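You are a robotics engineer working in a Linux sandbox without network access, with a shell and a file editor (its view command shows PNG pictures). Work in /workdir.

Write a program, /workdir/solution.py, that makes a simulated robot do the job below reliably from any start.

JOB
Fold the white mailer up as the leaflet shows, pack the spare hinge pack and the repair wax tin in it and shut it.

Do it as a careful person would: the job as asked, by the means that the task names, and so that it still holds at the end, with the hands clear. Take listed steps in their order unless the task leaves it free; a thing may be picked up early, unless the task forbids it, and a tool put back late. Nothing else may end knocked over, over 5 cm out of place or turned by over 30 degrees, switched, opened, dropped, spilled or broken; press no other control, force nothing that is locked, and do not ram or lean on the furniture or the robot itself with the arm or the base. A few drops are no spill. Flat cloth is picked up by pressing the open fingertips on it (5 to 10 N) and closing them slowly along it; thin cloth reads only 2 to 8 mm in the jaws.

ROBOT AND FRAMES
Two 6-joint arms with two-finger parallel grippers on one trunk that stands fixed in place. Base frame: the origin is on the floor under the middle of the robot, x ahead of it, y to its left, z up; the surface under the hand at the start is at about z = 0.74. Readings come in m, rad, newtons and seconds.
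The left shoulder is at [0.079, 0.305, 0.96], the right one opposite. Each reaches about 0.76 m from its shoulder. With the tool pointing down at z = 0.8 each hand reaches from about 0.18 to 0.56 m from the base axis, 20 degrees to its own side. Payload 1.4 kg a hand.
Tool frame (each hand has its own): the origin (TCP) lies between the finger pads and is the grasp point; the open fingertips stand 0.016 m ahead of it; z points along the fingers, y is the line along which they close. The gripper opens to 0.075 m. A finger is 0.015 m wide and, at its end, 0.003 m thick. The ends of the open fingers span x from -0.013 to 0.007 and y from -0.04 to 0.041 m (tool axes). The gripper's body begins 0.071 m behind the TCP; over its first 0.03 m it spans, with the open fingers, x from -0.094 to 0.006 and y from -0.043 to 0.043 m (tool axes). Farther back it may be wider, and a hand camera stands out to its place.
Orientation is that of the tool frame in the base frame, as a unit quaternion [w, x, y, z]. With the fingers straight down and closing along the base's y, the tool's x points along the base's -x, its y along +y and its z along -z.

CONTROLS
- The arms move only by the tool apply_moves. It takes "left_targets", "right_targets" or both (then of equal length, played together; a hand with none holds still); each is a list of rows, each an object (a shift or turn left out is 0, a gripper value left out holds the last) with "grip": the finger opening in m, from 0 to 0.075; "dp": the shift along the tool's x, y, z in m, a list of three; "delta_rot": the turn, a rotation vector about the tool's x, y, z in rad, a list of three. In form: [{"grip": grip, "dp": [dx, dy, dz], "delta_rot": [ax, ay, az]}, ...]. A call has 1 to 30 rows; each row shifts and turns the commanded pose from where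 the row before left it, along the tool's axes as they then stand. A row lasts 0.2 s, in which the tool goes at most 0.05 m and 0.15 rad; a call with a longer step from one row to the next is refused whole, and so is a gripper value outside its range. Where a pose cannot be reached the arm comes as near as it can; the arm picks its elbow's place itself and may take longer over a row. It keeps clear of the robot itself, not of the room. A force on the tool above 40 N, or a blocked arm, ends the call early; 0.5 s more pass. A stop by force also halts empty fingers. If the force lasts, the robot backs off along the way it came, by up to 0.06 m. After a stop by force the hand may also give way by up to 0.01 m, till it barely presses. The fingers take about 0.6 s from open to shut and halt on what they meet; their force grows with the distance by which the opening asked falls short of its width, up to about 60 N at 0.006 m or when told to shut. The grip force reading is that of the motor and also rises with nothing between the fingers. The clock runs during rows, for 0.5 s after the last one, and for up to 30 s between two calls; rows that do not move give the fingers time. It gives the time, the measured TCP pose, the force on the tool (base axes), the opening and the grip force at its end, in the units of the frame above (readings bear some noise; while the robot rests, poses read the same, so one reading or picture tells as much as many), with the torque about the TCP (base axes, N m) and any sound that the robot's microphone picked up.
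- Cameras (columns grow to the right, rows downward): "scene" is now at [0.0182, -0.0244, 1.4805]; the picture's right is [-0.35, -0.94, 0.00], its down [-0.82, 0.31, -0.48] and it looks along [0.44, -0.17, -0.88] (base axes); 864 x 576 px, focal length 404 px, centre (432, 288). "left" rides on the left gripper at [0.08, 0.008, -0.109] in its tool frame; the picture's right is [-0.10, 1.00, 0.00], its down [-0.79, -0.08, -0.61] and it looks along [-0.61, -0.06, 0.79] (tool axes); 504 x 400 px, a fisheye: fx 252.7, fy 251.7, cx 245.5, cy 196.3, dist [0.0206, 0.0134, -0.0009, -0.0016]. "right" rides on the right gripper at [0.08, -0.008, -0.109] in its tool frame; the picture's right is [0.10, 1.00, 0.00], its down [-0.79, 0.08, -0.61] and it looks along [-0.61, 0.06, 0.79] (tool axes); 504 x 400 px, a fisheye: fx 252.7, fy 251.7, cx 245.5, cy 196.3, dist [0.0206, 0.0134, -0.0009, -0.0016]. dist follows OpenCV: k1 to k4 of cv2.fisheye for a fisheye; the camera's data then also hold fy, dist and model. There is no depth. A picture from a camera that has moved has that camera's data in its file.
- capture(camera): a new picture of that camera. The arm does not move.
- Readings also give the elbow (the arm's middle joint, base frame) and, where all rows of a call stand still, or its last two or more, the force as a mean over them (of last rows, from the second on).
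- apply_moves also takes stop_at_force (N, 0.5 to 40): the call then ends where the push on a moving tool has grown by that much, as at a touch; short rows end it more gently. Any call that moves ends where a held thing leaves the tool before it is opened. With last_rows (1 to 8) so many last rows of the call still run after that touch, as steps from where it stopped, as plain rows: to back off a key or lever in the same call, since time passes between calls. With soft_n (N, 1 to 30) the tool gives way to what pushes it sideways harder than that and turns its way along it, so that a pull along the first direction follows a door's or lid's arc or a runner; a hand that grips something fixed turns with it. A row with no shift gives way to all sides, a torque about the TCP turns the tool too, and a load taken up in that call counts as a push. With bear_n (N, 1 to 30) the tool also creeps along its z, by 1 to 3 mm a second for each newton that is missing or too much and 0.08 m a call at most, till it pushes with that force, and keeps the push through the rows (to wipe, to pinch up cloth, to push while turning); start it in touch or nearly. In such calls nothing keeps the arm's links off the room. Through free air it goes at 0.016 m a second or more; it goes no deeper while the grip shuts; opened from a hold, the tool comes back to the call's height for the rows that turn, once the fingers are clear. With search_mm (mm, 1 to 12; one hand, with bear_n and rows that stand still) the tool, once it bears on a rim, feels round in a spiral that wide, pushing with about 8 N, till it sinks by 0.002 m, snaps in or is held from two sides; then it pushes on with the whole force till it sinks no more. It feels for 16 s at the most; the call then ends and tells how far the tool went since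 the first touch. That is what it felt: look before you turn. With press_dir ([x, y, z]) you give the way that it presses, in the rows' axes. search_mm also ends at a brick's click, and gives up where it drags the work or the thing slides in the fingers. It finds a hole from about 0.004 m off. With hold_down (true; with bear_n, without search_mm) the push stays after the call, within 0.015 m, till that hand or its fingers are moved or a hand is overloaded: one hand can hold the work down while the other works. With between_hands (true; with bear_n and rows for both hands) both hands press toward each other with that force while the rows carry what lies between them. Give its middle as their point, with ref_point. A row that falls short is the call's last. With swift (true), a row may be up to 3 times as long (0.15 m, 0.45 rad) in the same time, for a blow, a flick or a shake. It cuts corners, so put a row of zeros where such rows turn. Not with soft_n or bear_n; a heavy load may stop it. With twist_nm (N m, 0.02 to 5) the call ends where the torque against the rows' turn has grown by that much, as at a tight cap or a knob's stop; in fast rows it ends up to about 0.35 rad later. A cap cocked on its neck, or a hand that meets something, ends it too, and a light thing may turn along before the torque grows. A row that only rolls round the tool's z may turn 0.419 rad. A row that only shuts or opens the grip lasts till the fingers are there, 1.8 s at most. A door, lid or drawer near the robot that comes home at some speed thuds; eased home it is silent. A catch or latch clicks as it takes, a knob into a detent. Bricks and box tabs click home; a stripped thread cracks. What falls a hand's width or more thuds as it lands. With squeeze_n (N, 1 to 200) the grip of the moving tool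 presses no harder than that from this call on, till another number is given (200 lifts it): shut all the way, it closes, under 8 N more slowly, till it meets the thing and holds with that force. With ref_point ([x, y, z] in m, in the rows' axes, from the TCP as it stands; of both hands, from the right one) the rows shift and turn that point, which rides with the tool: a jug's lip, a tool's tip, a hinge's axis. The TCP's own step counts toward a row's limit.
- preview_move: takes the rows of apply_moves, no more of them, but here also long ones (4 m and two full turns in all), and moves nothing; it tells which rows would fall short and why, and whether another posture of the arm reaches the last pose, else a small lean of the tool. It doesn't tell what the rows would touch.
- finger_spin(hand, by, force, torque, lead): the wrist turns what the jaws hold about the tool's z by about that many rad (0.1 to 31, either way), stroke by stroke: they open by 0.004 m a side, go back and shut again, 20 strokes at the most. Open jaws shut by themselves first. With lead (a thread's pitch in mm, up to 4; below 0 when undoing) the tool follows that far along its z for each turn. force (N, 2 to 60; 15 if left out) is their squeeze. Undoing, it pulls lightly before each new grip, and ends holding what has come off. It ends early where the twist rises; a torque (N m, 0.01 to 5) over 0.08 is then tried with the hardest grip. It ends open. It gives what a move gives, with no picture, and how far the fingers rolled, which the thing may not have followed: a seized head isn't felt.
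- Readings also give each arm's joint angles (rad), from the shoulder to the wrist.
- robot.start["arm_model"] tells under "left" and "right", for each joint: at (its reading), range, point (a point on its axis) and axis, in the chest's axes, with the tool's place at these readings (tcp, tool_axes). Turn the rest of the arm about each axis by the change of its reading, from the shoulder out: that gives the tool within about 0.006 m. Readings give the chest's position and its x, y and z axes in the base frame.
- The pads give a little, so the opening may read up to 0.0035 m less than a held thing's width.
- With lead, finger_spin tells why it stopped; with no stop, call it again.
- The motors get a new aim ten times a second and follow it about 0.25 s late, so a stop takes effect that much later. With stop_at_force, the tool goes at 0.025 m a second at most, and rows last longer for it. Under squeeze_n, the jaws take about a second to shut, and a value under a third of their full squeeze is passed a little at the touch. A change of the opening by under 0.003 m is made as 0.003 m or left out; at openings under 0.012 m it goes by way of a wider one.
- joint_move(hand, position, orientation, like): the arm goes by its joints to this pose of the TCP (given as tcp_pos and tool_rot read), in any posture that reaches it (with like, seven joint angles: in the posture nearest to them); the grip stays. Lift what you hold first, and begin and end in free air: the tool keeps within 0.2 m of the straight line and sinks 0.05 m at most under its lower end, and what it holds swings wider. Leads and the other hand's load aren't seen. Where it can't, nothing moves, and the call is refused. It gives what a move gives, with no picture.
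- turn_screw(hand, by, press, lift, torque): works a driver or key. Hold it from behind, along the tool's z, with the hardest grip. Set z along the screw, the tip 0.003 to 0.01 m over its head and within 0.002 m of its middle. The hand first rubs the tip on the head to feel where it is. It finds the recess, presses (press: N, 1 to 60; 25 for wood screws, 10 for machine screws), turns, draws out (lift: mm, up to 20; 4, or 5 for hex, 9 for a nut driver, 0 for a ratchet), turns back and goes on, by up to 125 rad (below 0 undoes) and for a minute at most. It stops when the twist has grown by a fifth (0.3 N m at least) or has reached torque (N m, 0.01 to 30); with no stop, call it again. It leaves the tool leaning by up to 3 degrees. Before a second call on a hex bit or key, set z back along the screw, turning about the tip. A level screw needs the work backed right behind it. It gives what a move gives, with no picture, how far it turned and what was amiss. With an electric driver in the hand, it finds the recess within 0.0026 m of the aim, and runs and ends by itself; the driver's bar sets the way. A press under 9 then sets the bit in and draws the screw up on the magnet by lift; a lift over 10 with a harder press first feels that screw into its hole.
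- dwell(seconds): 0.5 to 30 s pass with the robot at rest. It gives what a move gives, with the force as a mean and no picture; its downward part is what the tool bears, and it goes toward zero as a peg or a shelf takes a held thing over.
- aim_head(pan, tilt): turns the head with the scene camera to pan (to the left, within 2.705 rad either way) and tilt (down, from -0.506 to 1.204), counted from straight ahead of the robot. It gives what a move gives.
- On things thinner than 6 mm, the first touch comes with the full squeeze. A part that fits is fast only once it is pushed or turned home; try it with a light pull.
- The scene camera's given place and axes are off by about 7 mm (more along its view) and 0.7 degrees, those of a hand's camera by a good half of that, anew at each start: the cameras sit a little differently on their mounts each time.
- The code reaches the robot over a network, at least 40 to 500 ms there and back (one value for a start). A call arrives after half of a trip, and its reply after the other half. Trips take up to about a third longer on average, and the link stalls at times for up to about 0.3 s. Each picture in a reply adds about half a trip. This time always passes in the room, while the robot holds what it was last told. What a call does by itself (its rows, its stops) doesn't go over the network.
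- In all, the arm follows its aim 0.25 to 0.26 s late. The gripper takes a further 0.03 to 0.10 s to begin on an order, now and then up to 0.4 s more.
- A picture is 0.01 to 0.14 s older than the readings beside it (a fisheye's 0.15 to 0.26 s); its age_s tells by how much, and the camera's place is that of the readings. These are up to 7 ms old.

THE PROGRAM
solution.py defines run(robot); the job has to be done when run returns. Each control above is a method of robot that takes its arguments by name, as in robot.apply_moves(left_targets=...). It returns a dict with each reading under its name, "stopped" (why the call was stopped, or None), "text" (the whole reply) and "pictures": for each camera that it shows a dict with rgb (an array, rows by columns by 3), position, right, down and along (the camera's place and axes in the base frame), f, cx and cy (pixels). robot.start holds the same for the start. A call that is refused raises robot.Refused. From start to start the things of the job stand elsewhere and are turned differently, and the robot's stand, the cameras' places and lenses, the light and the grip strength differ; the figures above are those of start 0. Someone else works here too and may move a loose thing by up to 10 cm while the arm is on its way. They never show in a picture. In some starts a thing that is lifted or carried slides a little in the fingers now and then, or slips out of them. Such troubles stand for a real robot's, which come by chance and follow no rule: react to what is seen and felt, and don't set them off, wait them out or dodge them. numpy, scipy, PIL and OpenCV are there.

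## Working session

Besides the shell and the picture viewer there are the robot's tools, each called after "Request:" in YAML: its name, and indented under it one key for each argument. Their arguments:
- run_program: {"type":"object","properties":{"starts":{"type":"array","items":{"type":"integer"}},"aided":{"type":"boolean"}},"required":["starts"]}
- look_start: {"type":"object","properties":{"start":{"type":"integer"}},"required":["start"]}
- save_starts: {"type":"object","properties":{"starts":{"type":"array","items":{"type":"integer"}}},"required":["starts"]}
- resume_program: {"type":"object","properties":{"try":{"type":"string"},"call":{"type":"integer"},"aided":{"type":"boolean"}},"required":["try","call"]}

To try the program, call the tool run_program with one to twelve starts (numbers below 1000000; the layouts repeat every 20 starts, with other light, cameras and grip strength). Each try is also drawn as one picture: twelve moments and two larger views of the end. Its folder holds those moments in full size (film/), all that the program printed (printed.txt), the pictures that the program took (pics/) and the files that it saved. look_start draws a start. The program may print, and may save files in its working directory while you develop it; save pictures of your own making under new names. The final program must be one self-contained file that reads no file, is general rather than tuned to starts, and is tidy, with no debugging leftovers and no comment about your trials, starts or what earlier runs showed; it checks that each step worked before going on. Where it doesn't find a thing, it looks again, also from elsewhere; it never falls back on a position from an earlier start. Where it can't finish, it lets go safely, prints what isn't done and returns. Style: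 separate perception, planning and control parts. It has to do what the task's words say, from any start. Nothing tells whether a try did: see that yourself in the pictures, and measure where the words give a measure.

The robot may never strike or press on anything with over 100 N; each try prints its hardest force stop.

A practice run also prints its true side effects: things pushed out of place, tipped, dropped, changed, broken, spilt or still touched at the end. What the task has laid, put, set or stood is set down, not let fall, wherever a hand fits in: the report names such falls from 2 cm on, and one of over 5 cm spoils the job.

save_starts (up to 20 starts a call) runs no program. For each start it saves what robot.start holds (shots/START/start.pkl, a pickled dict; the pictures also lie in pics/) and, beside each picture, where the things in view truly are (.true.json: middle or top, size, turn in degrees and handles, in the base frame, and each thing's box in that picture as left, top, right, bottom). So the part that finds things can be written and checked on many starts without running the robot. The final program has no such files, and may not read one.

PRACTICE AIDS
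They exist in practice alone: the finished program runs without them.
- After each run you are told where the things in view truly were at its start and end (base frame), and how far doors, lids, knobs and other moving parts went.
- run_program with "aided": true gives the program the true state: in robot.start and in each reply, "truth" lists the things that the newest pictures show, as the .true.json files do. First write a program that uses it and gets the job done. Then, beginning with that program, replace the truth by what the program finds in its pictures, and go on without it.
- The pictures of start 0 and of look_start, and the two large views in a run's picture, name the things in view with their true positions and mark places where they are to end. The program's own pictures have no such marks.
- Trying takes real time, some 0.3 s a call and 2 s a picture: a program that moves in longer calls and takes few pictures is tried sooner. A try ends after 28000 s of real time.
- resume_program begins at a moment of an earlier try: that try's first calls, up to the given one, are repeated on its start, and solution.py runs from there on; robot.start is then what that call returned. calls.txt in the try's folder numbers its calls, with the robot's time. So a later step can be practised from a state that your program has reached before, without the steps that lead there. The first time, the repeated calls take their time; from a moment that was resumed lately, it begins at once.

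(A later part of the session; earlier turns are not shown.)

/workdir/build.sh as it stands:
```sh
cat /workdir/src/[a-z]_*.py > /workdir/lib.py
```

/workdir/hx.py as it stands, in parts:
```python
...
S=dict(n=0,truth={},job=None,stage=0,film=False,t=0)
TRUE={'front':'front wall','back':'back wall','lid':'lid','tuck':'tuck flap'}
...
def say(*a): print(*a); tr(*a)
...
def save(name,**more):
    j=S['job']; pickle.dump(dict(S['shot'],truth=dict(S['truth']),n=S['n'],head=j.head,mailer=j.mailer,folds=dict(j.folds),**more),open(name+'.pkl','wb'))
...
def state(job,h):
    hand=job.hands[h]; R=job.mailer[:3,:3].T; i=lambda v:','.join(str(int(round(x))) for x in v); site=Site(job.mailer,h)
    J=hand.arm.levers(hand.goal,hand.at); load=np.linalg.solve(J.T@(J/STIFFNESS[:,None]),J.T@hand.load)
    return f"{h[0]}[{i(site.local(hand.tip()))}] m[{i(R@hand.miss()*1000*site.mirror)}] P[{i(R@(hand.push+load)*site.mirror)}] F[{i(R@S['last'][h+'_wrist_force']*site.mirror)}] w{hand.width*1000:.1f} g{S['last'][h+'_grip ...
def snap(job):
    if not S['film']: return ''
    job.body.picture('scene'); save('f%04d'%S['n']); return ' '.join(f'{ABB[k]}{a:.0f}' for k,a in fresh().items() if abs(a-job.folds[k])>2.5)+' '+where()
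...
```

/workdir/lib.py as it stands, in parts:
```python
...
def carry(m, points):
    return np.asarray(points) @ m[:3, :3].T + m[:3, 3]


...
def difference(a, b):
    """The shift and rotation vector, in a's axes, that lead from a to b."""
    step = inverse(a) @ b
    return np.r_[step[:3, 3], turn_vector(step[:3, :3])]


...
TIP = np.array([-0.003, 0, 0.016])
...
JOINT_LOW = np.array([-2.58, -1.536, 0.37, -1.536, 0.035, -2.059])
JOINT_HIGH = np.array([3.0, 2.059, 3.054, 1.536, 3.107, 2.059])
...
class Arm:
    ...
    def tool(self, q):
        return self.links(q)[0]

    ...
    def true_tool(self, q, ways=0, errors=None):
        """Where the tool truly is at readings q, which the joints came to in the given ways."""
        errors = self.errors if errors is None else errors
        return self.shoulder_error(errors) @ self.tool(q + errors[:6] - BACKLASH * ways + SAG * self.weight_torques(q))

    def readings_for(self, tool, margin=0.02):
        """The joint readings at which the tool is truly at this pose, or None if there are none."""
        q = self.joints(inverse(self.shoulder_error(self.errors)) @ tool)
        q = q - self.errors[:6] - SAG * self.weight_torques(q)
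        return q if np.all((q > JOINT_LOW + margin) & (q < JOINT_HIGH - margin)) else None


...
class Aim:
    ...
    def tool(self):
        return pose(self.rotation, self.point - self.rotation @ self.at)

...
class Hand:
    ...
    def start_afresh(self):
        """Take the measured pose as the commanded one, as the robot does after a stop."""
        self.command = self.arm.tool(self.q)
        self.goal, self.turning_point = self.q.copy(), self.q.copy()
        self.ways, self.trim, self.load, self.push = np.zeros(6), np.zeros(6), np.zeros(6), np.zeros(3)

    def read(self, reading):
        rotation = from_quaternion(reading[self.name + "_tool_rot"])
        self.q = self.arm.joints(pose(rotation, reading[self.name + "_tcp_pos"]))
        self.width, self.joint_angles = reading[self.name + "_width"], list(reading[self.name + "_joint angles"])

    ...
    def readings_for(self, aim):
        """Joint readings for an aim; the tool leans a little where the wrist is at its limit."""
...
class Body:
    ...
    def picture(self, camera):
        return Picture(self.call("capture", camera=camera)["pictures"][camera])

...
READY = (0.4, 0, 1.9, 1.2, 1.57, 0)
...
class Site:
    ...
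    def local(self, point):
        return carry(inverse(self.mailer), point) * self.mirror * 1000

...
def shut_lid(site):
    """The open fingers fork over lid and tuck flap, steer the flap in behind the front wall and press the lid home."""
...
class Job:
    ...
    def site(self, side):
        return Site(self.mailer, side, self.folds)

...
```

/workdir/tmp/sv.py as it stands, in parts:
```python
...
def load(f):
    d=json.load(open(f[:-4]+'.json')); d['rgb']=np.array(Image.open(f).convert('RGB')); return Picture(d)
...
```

Request:
resume_program:
  try: "092_start115"
  call: 724
  aided: true

```text
start 115: the program ran to its end; ended at 1918 s after 78 calls; force stops 0; side effects: none; picture: runs/094_start115/film.png
truly, at the start (base frame, m): white mailer middle [0.412, -0.143, 0.741], turned -120.0 degrees; spare hinge pack middle [0.57, 0.234, 0.75], turned -9.0 degrees; white mailer inside top [0.415, -0.145, 0.743], turned -120.0 degrees; repair wax tin middle [0.539, -0.463, 0.749], turned 162.0 degrees; white mailer right inner wall middle [0.306, -0.326, 0.741], turned to 0.0 degrees (shut 90.0, open 0.0); white mailer right wall top middle [0.324, -0.296, 0.741], turned to 0.0 degrees (shut 90.0, open 0.0); white mailer right outer wall middle [0.342, -0.265, 0.741], turned to 0.0 degrees (shut 90.0, open 0.0); white mailer right back ear middle [0.429, -0.308, 0.741], turned to 0.0 degrees (shut 90.0, open 0.0); white mailer right front ear middle [0.26, -0.211, 0.741], turned to -0.0 degrees (shut 90.0, open 0.0); white mailer right lid wing middle [0.523, -0.347, 0.741], turned to 0.0 degrees (shut 90.0, open 0.0)
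truly, at the end (base frame, m): white mailer middle [0.391, -0.004, 0.741], turned -86.0 degrees; spare hinge pack middle [0.392, 0.036, 0.753], turned 4.0 degrees; white mailer inside top [0.395, -0.004, 0.743], turned -86.0 degrees; repair wax tin middle [0.401, -0.043, 0.752], turned 174.0 degrees; white mailer right wall top middle [0.399, -0.109, 0.807], turned to 90.4 degrees (shut 90.0, open 0.0); white mailer right outer wall middle [0.399, -0.112, 0.774], turned to 89.6 degrees (shut 90.0, open 0.0); white mailer right inner wall middle [0.399, -0.105, 0.774], turned to 89.0 degrees (shut 90.0, open 0.0)
truly, parts that move: white mailer right inner wall turns from 90 (shut) to 0 (open) degrees: 0 at the start, 0 to 102.7 on the way, 89 at the end; white mailer right wall top turns from 90 (shut) to 0 (open) degrees: 0 at the start, 0 to 98.7 on the way, 90.4 at the end; white mailer right outer wall turns from 90 (shut) to 0 (open) degrees: 0 at the start, -6.3 to 90.4 on the way, 89.6 at the end; white mailer right back ear turns from 90 (shut) to 0 (open) degrees: 0 at the start, -30.4 to 169.1 on the way, 89.6 at the end; white mailer right front ear turns from 90 (shut) to 0 (open) degrees: -0 at the start, -54.5 to 172 on the way, 89.6 at the end; white mailer right lid wing turns from 90 (shut) to 0 (open) degrees: 0 at the start, 0 to 167.2 on the way, 90.3 at the end; white mailer front wall turns from 90 (shut) to 0 (open) degrees: 0 at the start, 0 to 154.2 on the way, 89.5 at the end; white mailer back wall turns from 90 (shut) to 0 (open) degrees: -0 at the start, -0 to 149.2 on the way, 90.7 at the end
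```

```bash
cd /workdir; sed 's/ lt9[0-9]//; s/ li8[0-9]//' runs/094_start115/trace.txt | cut -c1-330 | head -70
```

```text
   see 390,1,-87(-1,4,-1) m0 T39?
{'base': 0, 'front': 91, 'back': 89, 'lid': 1, 'tuck': 39, 'right_wing': 92, 'right_front_ear': 90, 'right_back_ear': 90, 'right_outer': 90, 'right_top': 90, 'right_inner': 90, 'left_wing': 93, 'left_front_ear': 90, 'left_back_ear': 90, 'left_outer': 90, 'left_top': 90, 'left_inner': 90}
{'right_front_ear': 89.6, 'right_outer': 89.6, 'right_top': 90.4}
728 r shut_lid
      730 m0 l[135,-29,115] m[3,-8,-2] P[0,0,0] F[0,0,2] w8.8 g0 @391,-3,741,-86
      733 m1 l[103,-13,75] m[0,1,0] P[0,0,0] F[1,0,3] w8.8 g0 @391,-3,741,-86
      735 m2 l[103,-13,69] m[4,-1,1] P[0,0,-3] F[5,-4,7] w8.8 g0 @391,-3,741,-86
      737 m3 l[103,-13,68] m[4,-1,0] P[0,0,-8] F[7,-4,13] w9.0 g0 @391,-3,741,-86
      739 m4 l[105,-13,66] m[6,-1,-2] P[0,0,-16] F[7,-4,21] w9.4 g4 @391,-3,741,-86
      742 m0 r[-27,84,252] m[-17,29,12] P[0,0,0] F[3,-6,-2] w72.2 g0 @391,-3,741,-86
        745 r[-9,25,222] m[1,-1,-3] P[0,0,-1] F[-5,8,3] w72.2 g0 L8 T45 @391,-3,741,-86
        748 r[-9,-14,204] m[1,1,-3] P[0,-1,-1] F[1,1,4] w72.2 g0 L22 T48 @391,-3,741,-86
        751 r[-11,-48,178] m[-1,0,1] P[-1,-1,-2] F[2,-1,4] w43.0 g0 L34 T54 @391,-3,741,-86
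        755 r[-9,-66,149] m[1,-2,-1] P[-1,3,0] F[2,-5,1] w53.7 g1 L45 T62 @391,-3,741,-86
        758 r[-10,-68,130] m[0,1,0] P[-3,3,-4] F[0,2,3] w57.0 g1 L50 T75 @391,-4,741,-86
        760 r[-9,-71,114] m[1,-3,0] P[-3,5,-4] F[-1,-1,4] w57.1 g3 L56 T78 @391,-4,741,-86
        762 r[-9,-63,100] m[1,-1,-4] P[-3,5,-3] F[-2,0,3] w54.4 g2 L60 T94 @391,-4,741,-86
        764 r[-9,-53,97] m[1,2,1] P[-3,5,-3] F[-1,-1,1] w49.0 g2 L60 T110 @391,-4,741,-86
        766 r[-11,-54,89] m[-1,3,1] P[-3,4,-3] F[2,-4,5] w52.2 g0 L64 T112 @391,-4,741,-86
        768 r[-11,-54,80] m[-2,3,1] P[-2,3,-2] F[3,-2,4] w55.4 g1 L67 T111 @391,-4,741,-86
        771 r[-13,-57,72] m[-3,1,2] P[0,1,-1] F[-3,0,0] w58.3 g2 L70 T109 @391,-4,741,-86
      773 m2 r[-8,-22,105] m[2,4,-1] P[0,0,-3] F[0,2,-1] w70.0 g1 L69 T102 @391,-4,741,-86
      775 m3 r[-7,-30,86] m[2,2,-3] P[0,0,-4] F[3,-2,2] w70.0 g1 L80 T98 @391,-4,741,-86
      777 m4 r[-6,-35,68] m[4,0,-1] P[0,0,-5] F[3,-3,5] w69.9 g0 L91 T88 @391,-4,741,-86
      779 m5 r[-6,-38,64] m[4,-4,-1] P[0,0,-12] F[-1,-1,18] w69.9 g0 L91 T88 @391,-4,741,-86
      781 m6 r[-6,-34,67] m[3,1,2] P[0,0,0] F[2,-3,10] w69.7 g0 L91 T88 @391,-4,741,-86
      back 783 r[24,-40,153] m[-3,1,3] P[0,0,0] F[0,-1,-2] w69.9 g0 L91 T88 @391,-4,741,-86
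      back 788 l[148,-20,142] m[-5,5,2] P[0,0,0] F[-1,-1,-3] w8.8 g0 L91 T88 @391,-4,741,-86
   see 390,-0,-86(-1,4,-0) m0 L62? T108? lw88?
      795 m0 r[190,20,161] m[0,0,1] P[0,0,0] F[-1,-4,0] w72.8 g0 L91 T88 lw92 @391,-4,741,-86
      back 798 r[258,18,222] m[1,4,1] P[0,0,0] F[-3,-5,-2] w72.8 g0 T88 @391,-4,741,-86
   side L93 T78 {'lid': 91, 'tuck': 88}
END 802 t1918  @391,-4,741,-86
```

```bash
cd /workdir; for f in runs/0[789][0-9]_*/trace.txt; do awk -v f=$f '/ r shut_lid/{s=1} s&&/m0 r\[/{print substr(f,6,12),$1,$3,$4,$6; s=0}' $f; done | column -c 200; sed -n '/^class Move/,/^class Hand/p' src/e_control.py
```

```text
class Move:
    """A stretch of one hand's way, with what must be true at its end.

    pace is the longest step of one row; jaws is the range of the opening; slack is the greatest miss.
    """
    aims: list
    pace: float = 0.01
    wait: int = 1
    settle: bool = False
    squeeze: float = 200
    carrying: bool = False
    jaws: tuple = (-1, 1)
    slack: float = np.inf


class Hand:bash: column: command not found
```

```bash
cd /workdir; for f in runs/0[789][0-9]_*/trace.txt; do awk -v f=$f '/ r shut_lid/{s=1} s&&/m0 r\[/{printf "%s %s %s %s %s | ", substr(f,6,12),$1,$3,$4,$6; s=0}' $f; done | fold -w 230; echo; sed -n '/^class Arm/,$p' src/b_arm.py; sed -n 1,30p src/b_arm.py; awk '$1>=736 && $1<=746' runs/094_start115/calls.txt; awk '$1>=753 && $1<=761' runs/093_start115/calls.txt
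```

```text
070_start0/t 936 r[-9,54,231] m[1,0,-7] F[2,-4,-2] | 070_start7/t 811 r[-9,53,238] m[1,-4,-2] F[2,-1,1] | 070_start7/t 854 r[-10,59,242] m[0,-2,1] F[2,-5,-2] | 070_start7/t 898 r[-8,55,235] m[2,-5,-6] F[3,-7,-3] | 070_start7/t 940
 r[-9,62,238] m[1,2,-4] F[0,-1,0] | 072_start16/ 905 r[-8,53,239] m[2,-4,-1] F[-1,1,-1] | 072_start17/ 685 r[-9,57,237] m[1,0,-3] F[1,1,2] | 072_start19/ 758 r[-11,59,236] m[-1,0,-4] F[2,-3,1] | 077_start1/t 839 r[-11,54,238] m[-1
,-1,-2] F[-3,8,3] | 077_start12/ 710 r[-6,53,234] m[4,-5,-6] F[0,2,1] | 077_start5/t 717 r[-9,57,233] m[1,1,-6] F[1,-2,-1] | 077_start8/t 811 r[-8,58,228] m[2,-2,-12] F[2,-3,-1] | 077_start9/t 753 r[-7,46,236] m[3,-2,-3] F[-1,2,-1
] | 083_start14/ 894 r[-12,57,234] m[-2,0,-6] F[-1,1,1] | 083_start15/ 782 r[-9,57,227] m[1,-2,-12] F[4,-7,-4] | 083_start23/ 737 r[-6,51,241] m[4,-4,1] F[2,-4,-1] | 083_start28/ 904 r[-7,49,240] m[3,-2,0] F[-3,4,1] | 083_start33/
 779 r[-10,55,237] m[0,2,-2] F[2,-1,1] | 086_start20/ 737 r[-11,55,240] m[-1,1,1] F[1,-3,-1] | 086_start22/ 800 r[-10,59,243] m[0,2,3] F[0,1,1] | 086_start27/ 725 r[-10,57,239] m[0,-2,-1] F[2,-5,-3] | 086_start30/ 704 r[-9,53,237]
 m[1,0,-3] F[3,-5,-2] | 086_start44/ 845 r[-9,51,236] m[1,-1,-4] F[1,-2,0] | 087_start31/ 648 r[-9,53,238] m[1,-1,-1] F[4,-6,-2] | 087_start36/ 834 r[-10,55,235] m[-1,-3,-4] F[0,1,1] | 087_start37/ 695 r[-8,55,238] m[2,-1,-2] F[4,
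-5,-2] | 087_start38/ 763 r[-8,58,240] m[2,-1,0] F[1,-4,0] | 087_start39/ 734 r[-11,55,232] m[-1,-1,-8] F[0,1,1] | 087_start46/ 744 r[-9,50,235] m[1,-3,-5] F[2,-3,0] | 089_start38/ 802 r[-9,-33,212] m[1,-2,1] F[-3,6,1] | 090_start
38/ 808 r[-8,-57,182] m[2,-1,-2] F[1,0,1] | 093_start115 758 r[-10,55,240] m[0,-1,0] F[-3,7,3] | 093_start117 748 r[-9,52,234] m[1,-1,-6] F[-1,2,3] | 093_start50/ 714 r[-7,54,237] m[3,-3,-3] F[-1,1,1] | 093_start55/ 780 r[-9,54,24
1] m[1,-2,1] F[-2,6,3] | 094_start115 742 r[-27,84,252] m[-17,29,12] F[3,-6,-2] | 
class Arm:
    """Kinematics of one arm, with the errors between its readings and its true pose.

    errors holds six joint offsets, the shoulder's displacement and the hand camera's.
    """
    USUAL = np.r_[np.zeros(10), -0.012, np.zeros(7)]
    SPREAD = np.r_[0.008, 0.005, 0.008, 0.055, 0.03, 0.04,
                   0.018, 0.012, 0.005, 0.003, 0.005, 0.012,
                   0.003, 0.003, 0.007, 0.005, 0.005, 0.005]

    def __init__(self, name):
        self.sign = SIDES[name]
        self.shoulder = np.array([0.06, -0.3 * self.sign, 0.96])
        self.errors = self.USUAL.copy()

    def links(self, q):
        """Tool pose, and a point on each joint's axis with that axis."""
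        s, quarter = self.sign, np.pi / 2
        upper = pose(turn([0, 0, s * q[0]]), self.shoulder) @ pose(turn([0, q[1], 0]), [0.02, 0, 0])
        fore = upper @ pose(turn([0, q[2] - quarter, 0]), [0, 0, 0.264])
        wrist = fore @ pose(turn([0, q[3] - quarter, 0]), [0.245, 0, 0.06])
        hand = wrist @ pose(turn([-s * (q[4] - quarter), 0, 0]), [0, 0, -0.074])
        tool = hand @ pose(turn([0, 0, -s * q[5]])) @ pose(FLIP, [-0.044, 0, -0.166])
        points = np.array([self.shoulder] + [m[:3, 3] for m in (upper, fore, wrist, hand, hand)])
        pitch = upper[:3, 1]
        return tool, points, np.array([[0, 0, s], pitch, pitch, pitch, -s * wrist[:3, 0], -s * hand[:3, 2]])

    def tool(self, q):
        return self.links(q)[0]

    def joints(self, tool):
        """Joint angles for a tool pose; beyond the arm's length the elbow is straight."""
        s, rotation = self.sign, tool[:3, :3] @ FLIP
        hand = tool[:3, 3] + rotation @ [0.044, 0, 0.166] - self.shoulder
        heading = np.arctan2(hand[1], hand[0])
        m = turn([0, 0, -heading]) @ rotation
        pitch = np.arctan2(m[0, 2], m[2, 2])
        out, up = np.hypot(*hand[:2]) - 0.02 + 0.074 * np.sin(pitch), hand[2] + 0.074 * np.cos(pitch)
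        upper, fore = 0.264, np.hypot(0.245, 0.06)
        cosine = (out ** 2 + up ** 2 - upper ** 2 - fore ** 2) / (2 * upper * fore)
        bend = np.arccos(np.clip(cosine, -1, 1))
        lift = np.arctan2(out, up) - np.arctan2(fore * np.sin(bend), upper + fore * np.cos(bend))
        elbow = bend + np.arctan2(0.06, 0.245)
        return np.array([s * heading, lift, elbow, pitch - lift - elbow + np.pi,
                         np.pi / 2 + s * np.arcsin(np.clip(m[1, 2], -1, 1)), -s * np.arctan2(m[1, 0], m[1, 1])])

    def levers(self, q, at):
        """How the tool's point 'at' moves with each joint (6 x 3)."""
        tool, points, directions = self.links(q)
        return np.cross(directions, carry(tool, at) - points)

    def weight_torques(self, q):
        return -10 * self.levers(q, [-0.03, 0, -0.13])[:, 2]

    def shoulder_error(self, errors):
        return pose(place=self.shoulder) @ nudge(errors[6:12]) @ pose(place=-self.shoulder)

    def true_tool(self, q, ways=0, errors=None):
        """Where the tool truly is at readings q, which the joints came to in the given ways."""
        errors = self.errors if errors is None else errors
        return self.shoulder_error(errors) @ self.tool(q + errors[:6] - BACKLASH * ways + SAG * self.weight_torques(q))

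    def readings_for(self, tool, margin=0.02):
        """The joint readings at which the tool is truly at this pose, or None if there are none."""
        q = self.joints(inverse(self.shoulder_error(self.errors)) @ tool)
        q = q - self.errors[:6] - SAG * self.weight_torques(q)
        return q if np.all((q > JOINT_LOW + margin) & (q < JOINT_HIGH - margin)) else None


# ----------------------------------------------------------------- arm model

TIP = np.array([-0.003, 0, 0.016])
CAMERA = np.array([0.08, 0, -0.109])
JOINT_LOW = np.array([-2.58, -1.536, 0.37, -1.536, 0.035, -2.059])
JOINT_HIGH = np.array([3.0, 2.059, 3.054, 1.536, 3.107, 2.059])
BACKLASH = np.array([2.9, 1.5, 0, 1.6, 2.3, 2.6]) * 1e-3
SAG = np.array([0, 3.1, -2.0, 12.8, 21, -5]) * 1e-3
FLIP = np.diag([-1.0, 1.0, -1.0])


class Arm:
    """Kinematics of one arm, with the errors between its readings and its true pose.

    errors holds six joint offsets, the shoulder's displacement and the hand camera's.
    """
    USUAL = np.r_[np.zeros(10), -0.012, np.zeros(7)]
    SPREAD = np.r_[0.008, 0.005, 0.008, 0.055, 0.03, 0.04,
                   0.018, 0.012, 0.005, 0.003, 0.005, 0.012,
                   0.003, 0.003, 0.007, 0.005, 0.005, 0.005]

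    def __init__(self, name):
        self.sign = SIDES[name]
        self.shoulder = np.array([0.06, -0.3 * self.sign, 0.96])
        self.errors = self.USUAL.copy()

    def links(self, q):
        """Tool pose, and a point on each joint's axis with that axis."""
        s, quarter = self.sign, np.pi / 2
        upper = pose(turn([0, 0, s * q[0]]), self.shoulder) @ pose(turn([0, q[1], 0]), [0.02, 0, 0])
736 1805.2 s capture
737 1807.0 s apply_moves
738 1807.4 s capture
739 1809.1 s apply_moves
740 1809.5 s capture
741 1812.8 s apply_moves
742 1817.2 s apply_moves
743 1817.6 s capture
744 1821.2 s apply_moves
745 1822.6 s apply_moves
746 1823.0 s capture
753 1826.9 s apply_moves
754 1827.4 s capture
755 1829.2 s apply_moves
756 1829.6 s capture
757 1833.0 s apply_moves
758 1837.3 s apply_moves
759 1837.7 s capture
760 1840.9 s apply_moves
761 1842.2 s apply_moves
```

```bash
cd /workdir; ls runs/094_start115/*.pkl | head -20 | tr '\n' ' '; cat tmp/v.py | head -30; python - <<'E'
import pickle,sys
sys.path.insert(0,'/workdir')
from lib import *
np.set_printoptions(precision=3,suppress=True,linewidth=200)
job,*_=pickle.load(open('runs/094_start115/ck728.pkl','rb'))
h=job.hands['right']; m=shut_lid(job.site('right'))
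print(JOINT_LOW,JOINT_HIGH)
print(np.array(READY))
for a in m[0].aims+m[1].aims: 
    q=h.readings_for(a); print(q, job.site('right').local(a.point).round(), np.degrees(np.linalg.norm(difference(h.arm.true_tool(q),a.tool)[3:])).round(1))
E
```

```text
runs/094_start115/ck728.pkl runs/094_start115/f0731.pkl runs/094_start115/f0734.pkl runs/094_start115/f0736.pkl runs/094_start115/f0738.pkl runs/094_start115/f0740.pkl runs/094_start115/f0743.pkl runs/094_start115/f0746.pkl runs/094_start115/f0749.pkl runs/094_start115/f0752.pkl runs/094_start115/f0756.pkl runs/094_start115/f0759.pkl runs/094_start115/f0761.pkl runs/094_start115/f0763.pkl runs/094_start115/f0765.pkl runs/094_start115/f0767.pkl runs/094_start115/f0769.pkl runs/094_start115/f0772.pkl runs/094_start115/f0774.pkl runs/094_start115/f0776.pkl import sys,pickle,cv2,numpy as np
ims=[]
for f in sys.argv[1:]:
    d=pickle.load(open('runs/'+f+'.pkl','rb'))
    im=cv2.resize(d['rgb'][150:360,400:600,::-1].copy(),None,fx=3,fy=3,interpolation=cv2.INTER_CUBIC)
    cv2.putText(im,f,(5,20),0,0.6,(0,0,255),2); ims.append(im)
    print(f,{k:round(v['now']) for k,v in d['truth'].items() if 'now' in v and ('right' in k or 'back' in k or 'front' in k or k=='lid')},{k:round(v) for k,v in d['folds'].items() if 'left' not in k})
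cv2.imwrite('tmp/m.png',np.hstack(ims))
[-2.58  -1.536  0.37  -1.536  0.035 -2.059] [3.    2.059 3.054 1.536 3.107 2.059]
[0.4  0.   1.9  1.2  1.57 0.  ]
[ 0.376  0.645  0.709  1.492  1.054 -1.222] [ 90.  36. 290.] 1.1
[ 0.56   0.84   0.469  1.363  1.086 -1.013] [-10.  56. 270.] 5.1
[ 0.564  0.925  0.427  1.4    1.097 -1.013] [-10.  56. 240.] 0.5
[ 0.6    0.69   0.907  1.157  1.121 -0.978] [-10.  26. 225.] 0.1
[ 0.665  0.524  1.238  0.995  1.176 -0.921] [-10. -15. 207.] 0.1
[ 0.751  0.393  1.536  0.829  1.238 -0.845] [-10. -47. 178.] 0.1
[ 0.794  0.368  1.677  0.698  1.299 -0.817] [-10. -64. 150.] 0.1
[ 0.835  0.333  1.803  0.554  1.382 -0.799] [-10. -69. 130.] 0.1
[ 0.875  0.295  1.931  0.39   1.474 -0.792] [-10. -68. 114.] 0.1
[ 0.913  0.261  2.047  0.226  1.57  -0.798] [-10. -62. 104.] 0.1
[ 0.95   0.242  2.152  0.059  1.667 -0.813] [-10. -55.  96.] 0.1
[ 0.951  0.26   2.168  0.026  1.667 -0.813] [-10. -56.  88.] 0.1
[ 0.951  0.279  2.181 -0.007  1.667 -0.812] [-10. -57.  79.] 0.1
[ 0.951  0.299  2.193 -0.038  1.667 -0.813] [-10. -59.  71.] 0.1
```

```bash
cd /workdir; cat > solution.py <<'E'
import sys; sys.path.insert(0,'/workdir')
from hx import *
@guard
def run(robot):
    job=load(robot,'094_start115',728); S['film']=True; S['last']=robot.start
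    for h in job.hands.values(): h.read(robot.start); h.start_afresh()
    h=job.hands['right']; h.at=TIP.copy(); site=job.site('right')
    for s in (-1,1):
        at=TIP.copy(); at[1]=s*h.width/2; say('finger',site.local(carry(h.tool(),at)).round())
    say(h.q,h.width,robot.start['right_wrist_force']); say(state(job,'left')); say(snap(job))
    job.body.picture('right'); job.body.picture('left')
    say({k:S['truth'][v]['now'] for k,v in TRUE.items() if v in S['truth'] and S['truth'][v]['n']>S['n']-3})
E
```

```text
(no output)
```

Request:
resume_program:
  try: "092_start115"
  call: 732
  aided: true

```text
start 115: the program ran to its end; ended at 1811 s after 3 calls; force stops 0; side effects: spares box left roll is still touched; picture: runs/095_start115/film.png
truly, at the start (base frame, m): white mailer middle [0.412, -0.143, 0.741], turned -120.0 degrees; spare hinge pack middle [0.57, 0.234, 0.75], turned -9.0 degrees; white mailer inside top [0.415, -0.145, 0.743], turned -120.0 degrees; repair wax tin middle [0.539, -0.463, 0.749], turned 162.0 degrees; white mailer right inner wall middle [0.306, -0.326, 0.741], turned to 0.0 degrees (shut 90.0, open 0.0); white mailer right wall top middle [0.324, -0.296, 0.741], turned to 0.0 degrees (shut 90.0, open 0.0); white mailer right outer wall middle [0.342, -0.265, 0.741], turned to 0.0 degrees (shut 90.0, open 0.0); white mailer right back ear middle [0.429, -0.308, 0.741], turned to 0.0 degrees (shut 90.0, open 0.0); white mailer right front ear middle [0.26, -0.211, 0.741], turned to -0.0 degrees (shut 90.0, open 0.0); white mailer right lid wing middle [0.523, -0.347, 0.741], turned to 0.0 degrees (shut 90.0, open 0.0)
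truly, at the end (base frame, m): white mailer middle [0.391, -0.003, 0.741], turned -86.0 degrees; spare hinge pack middle [0.391, 0.037, 0.753], turned 4.0 degrees; white mailer inside top [0.395, -0.003, 0.743], turned -86.0 degrees; repair wax tin middle [0.4, -0.043, 0.752], turned 174.0 degrees; white mailer left wall top middle [0.383, 0.101, 0.806], turned to 94.0 degrees (shut 90.0, open 0.0); white mailer left outer wall middle [0.383, 0.105, 0.774], turned to 90.4 degrees (shut 90.0, open 0.0); white mailer left inner wall middle [0.383, 0.098, 0.774], turned to 86.4 degrees (shut 90.0, open 0.0); white mailer tuck flap middle [0.438, 0.001, 0.958], turned to 40.0 degrees (shut 90.0, open 0.0); white mailer left lid wing middle [0.426, 0.096, 0.873], turned to 91.8 degrees (shut 90.0, open 0.0); white mailer lid middle [0.457, 0.002, 0.871], turned to 0.8 degrees (shut 90.0, open 0.0); white mailer front wall middle [0.324, -0.008, 0.774], turned to 90.1 degrees (shut 90.0, open 0.0); white mailer back wall middle [0.457, 0.002, 0.774], turned to 89.4 degrees (shut 90.0, open 0.0); white mailer right lid wing middle [0.44, -0.096, 0.873], turned to 90.3 degrees (shut 90.0, open 0.0); white mailer right wall top middle [0.398, -0.108, 0.807], turned to 90.4 degrees (shut 90.0, open 0.0); white mailer right inner wall middle [0.398, -0.104, 0.774], turned to 89.0 degrees (shut 90.0, open 0.0); white mailer right outer wall middle [0.399, -0.111, 0.774], turned to 89.6 degrees (shut 90.0, open 0.0)
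truly, parts that move: white mailer right inner wall turns from 90 (shut) to 0 (open) degrees: 0 at the start, 0 to 89 on the way, 89 at the end; white mailer right wall top turns from 90 (shut) to 0 (open) degrees: 0 at the start, 0 to 90.4 on the way, 90.4 at the end; white mailer right outer wall turns from 90 (shut) to 0 (open) degrees: 0 at the start, 0 to 89.6 on the way, 89.6 at the end; white mailer right back ear turns from 90 (shut) to 0 (open) degrees: 0 at the start, 0 to 0 on the way, 0 at the end; white mailer right front ear turns from 90 (shut) to 0 (open) degrees: -0 at the start, -0 to -0 on the way, -0 at the end; white mailer right lid wing turns from 90 (shut) to 0 (open) degrees: 0 at the start, 0 to 90.3 on the way, 90.3 at the end; white mailer left lid wing turns from 90 (shut) to 0 (open) degrees: 91.8 at the start, 91.8 to 91.8 on the way, 91.8 at the end; white mailer left wall top turns from 90 (shut) to 0 (open) degrees: 92.2 at the start, 92.2 to 94 on the way, 94 at the end
```

Request:
resume_program:
  try: "092_start115"
  call: 743
  aided: true

```text
start 115: the program ran to its end; ended at 1832 s after 3 calls; force stops 0; side effects: spares box flap is still touched; spares box left roll is still touched; picture: runs/096_start115/film.png
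truly, at the start (base frame, m): white mailer middle [0.412, -0.143, 0.741], turned -120.0 degrees; spare hinge pack middle [0.57, 0.234, 0.75], turned -9.0 degrees; white mailer inside top [0.415, -0.145, 0.743], turned -120.0 degrees; repair wax tin middle [0.539, -0.463, 0.749], turned 162.0 degrees; white mailer right inner wall middle [0.306, -0.326, 0.741], turned to 0.0 degrees (shut 90.0, open 0.0); white mailer right wall top middle [0.324, -0.296, 0.741], turned to 0.0 degrees (shut 90.0, open 0.0); white mailer right outer wall middle [0.342, -0.265, 0.741], turned to 0.0 degrees (shut 90.0, open 0.0); white mailer right back ear middle [0.429, -0.308, 0.741], turned to 0.0 degrees (shut 90.0, open 0.0); white mailer right front ear middle [0.26, -0.211, 0.741], turned to -0.0 degrees (shut 90.0, open 0.0); white mailer right lid wing middle [0.523, -0.347, 0.741], turned to 0.0 degrees (shut 90.0, open 0.0)
truly, at the end (base frame, m): white mailer middle [0.391, -0.003, 0.741], turned -86.0 degrees; spare hinge pack middle [0.391, 0.037, 0.753], turned 4.0 degrees; white mailer inside top [0.395, -0.003, 0.743], turned -86.0 degrees; repair wax tin middle [0.4, -0.043, 0.752], turned 174.0 degrees; white mailer left wall top middle [0.383, 0.101, 0.806], turned to 94.0 degrees (shut 90.0, open 0.0); white mailer left lid wing middle [0.381, 0.093, 0.826], turned to 91.8 degrees (shut 90.0, open 0.0); white mailer tuck flap middle [0.326, -0.008, 0.868], turned to 65.6 degrees (shut 90.0, open 0.0); white mailer left outer wall middle [0.383, 0.105, 0.774], turned to 90.4 degrees (shut 90.0, open 0.0); white mailer left inner wall middle [0.383, 0.098, 0.774], turned to 86.3 degrees (shut 90.0, open 0.0); white mailer lid middle [0.403, -0.002, 0.844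], turned to 53.3 degrees (shut 90.0, open 0.0); white mailer front wall middle [0.325, -0.008, 0.774], turned to 90.1 degrees (shut 90.0, open 0.0); white mailer right lid wing middle [0.395, -0.1, 0.826], turned to 90.3 degrees (shut 90.0, open 0.0); white mailer right wall top middle [0.398, -0.108, 0.807], turned to 90.4 degrees (shut 90.0, open 0.0); white mailer back wall middle [0.457, 0.002, 0.774], turned to 90.9 degrees (shut 90.0, open 0.0); white mailer right front ear middle [0.362, -0.111, 0.773], turned to 89.6 degrees (shut 90.0, open 0.0); white mailer right inner wall middle [0.398, -0.104, 0.774], turned to 89.0 degrees (shut 90.0, open 0.0)
truly, parts that move: white mailer right inner wall turns from 90 (shut) to 0 (open) degrees: 0 at the start, 0 to 89 on the way, 89 at the end; white mailer right wall top turns from 90 (shut) to 0 (open) degrees: 0 at the start, 0 to 90.4 on the way, 90.4 at the end; white mailer right outer wall turns from 90 (shut) to 0 (open) degrees: 0 at the start, 0 to 89.6 on the way, 89.6 at the end; white mailer right back ear turns from 90 (shut) to 0 (open) degrees: 0 at the start, 0 to 0 on the way, 0 at the end; white mailer right front ear turns from 90 (shut) to 0 (open) degrees: -0 at the start, -0 to 89.6 on the way, 89.6 at the end; white mailer right lid wing turns from 90 (shut) to 0 (open) degrees: 0 at the start, 0 to 90.3 on the way, 90.3 at the end; white mailer left wall top turns from 90 (shut) to 0 (open) degrees: 94 at the start, 94 to 94 on the way, 94 at the end; white mailer left outer wall turns from 90 (shut) to 0 (open) degrees: 90.4 at the start, 90.4 to 90.4 on the way, 90.4 at the end
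```

```bash
cd /workdir; cat runs/095_start115/trace.txt runs/096_start115/trace.txt | cut -c1-300; python - <<'E'
from PIL import Image
import glob
m=Image.new('RGB',(504*3,800))
for r,d in enumerate(('095','096')):
    for c,k in enumerate(('scene','right','left')):
        im=Image.open(sorted(glob.glob(f'runs/{d}_start115/pics/*_{k}.png'))[-1])
        if k=='scene': im=im.crop((330,130,582,330)).resize((504,400),Image.LANCZOS)
        m.paste(im,(c*504,r*400))
m.save('tmp/m.png')
E
```

```text
finger [-27. 155. 259.]
finger [-27.  83. 250.]
[ 0.568  0.916  0.423  1.263  1.099 -1.011] 0.0722 [-5.6, -3.9, -1.2]
l[108,-12,63] m[0,0,0] P[0,0,0] F[5,-3,20] w9.5 g4
lt94 li86 @391,-3,741,-86
{'front': 90.1, 'back': 89.4, 'lid': 0.8, 'tuck': 40.0, 'right_outer': 89.6, 'right_top': 90.4, 'right_inner': 89.0, 'right_wing': 90.3, 'left_outer': 90.4, 'left_top': 94.0, 'left_inner': 86.4, 'left_wing': 91.8}
finger [-14. -11. 137.]
finger [-14. -68. 130.]
[ 0.834  0.338  1.798  0.541  1.368 -0.796] 0.057 [-5.8, -2.3, 2.9]
l[108,-11,63] m[0,0,0] P[0,0,0] F[4,-3,20] w9.5 g4
L53 T65 lt94 li86 @391,-3,741,-86
{'front': 90.1, 'back': 91.0, 'lid': 53.3, 'tuck': 65.6, 'right_front_ear': 89.6, 'right_outer': 89.6, 'right_top': 90.4, 'right_inner': 89.0, 'right_wing': 90.3, 'left_outer': 90.4, 'left_top': 94.0, 'left_inner': 86.3, 'left_wing': 91.8}
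```

View /workdir/tmp/m.png

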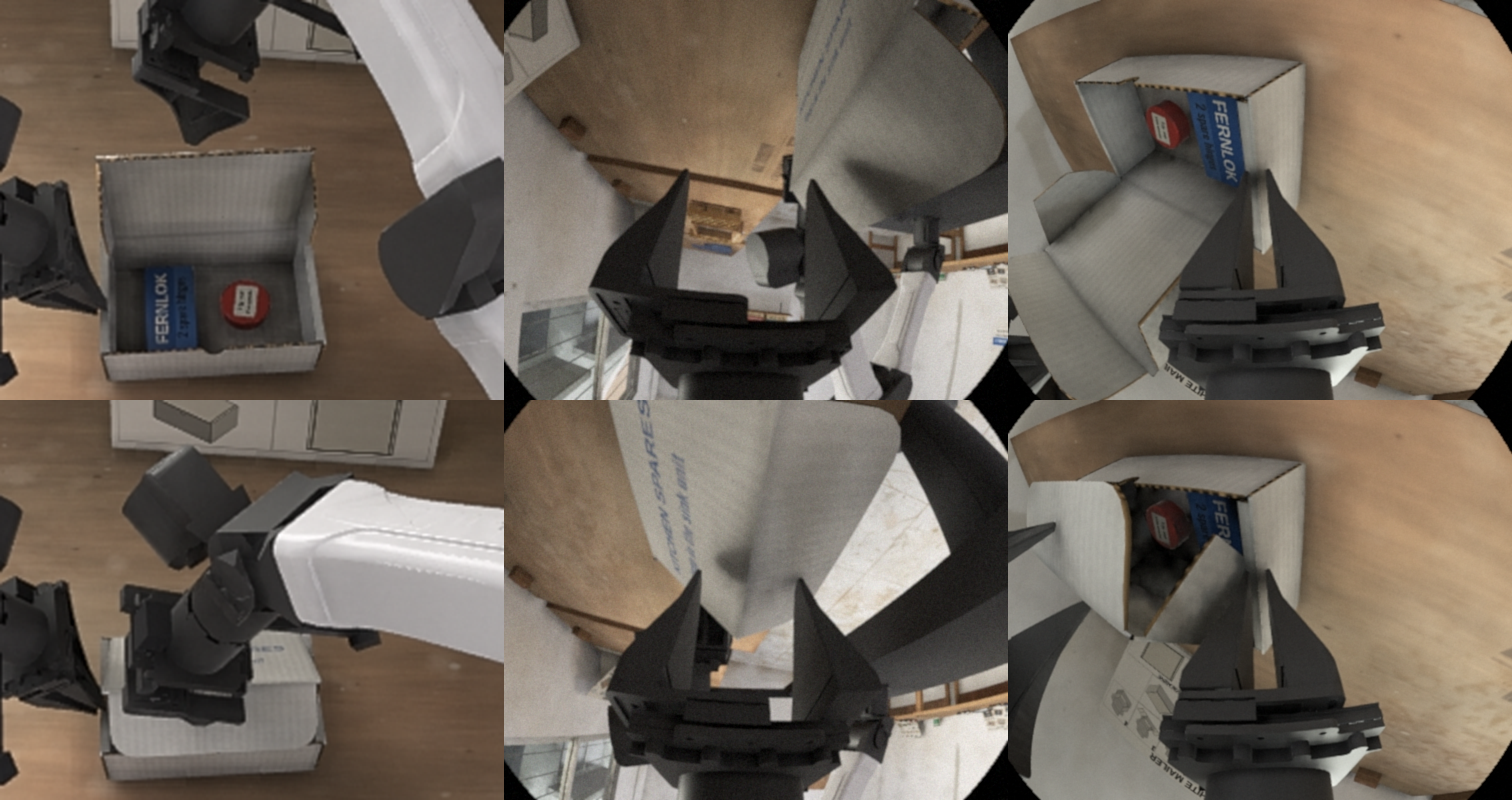

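```bash
cd /workdir && sh build.sh; cmp lib.py final_092.py && cp lib.py solution.py && wc -l solution.py && ls && ls runs | tail -30
```

```text
1853 solution.py
__pycache__
body.py
build.sh
ctl.py
dev.py
dry.py
ed.py
final_092.py
fit.py
full.py
hx.py
last.sh
lib.py
mc.py
mock.py
mont.py
old
p.sh
pics
plot.py
po.py
q.sh
r.sh
runs
scan.py
seg.sh
shots
solution.py
src
start0
t5.py
t6.py
t7.py
tmp
088_start100
088_start101
088_start102
088_start103
088_start104
088_start105
088_start106
088_start107
088_start108
088_start109
089_start38
090_start38
091_start38
092_start110
092_start111
092_start112
092_start113
092_start114
092_start115
092_start116
092_start117
092_start118
092_start119
093_start115
093_start117
093_start50
093_start55
094_start115
095_start115
096_start115
```

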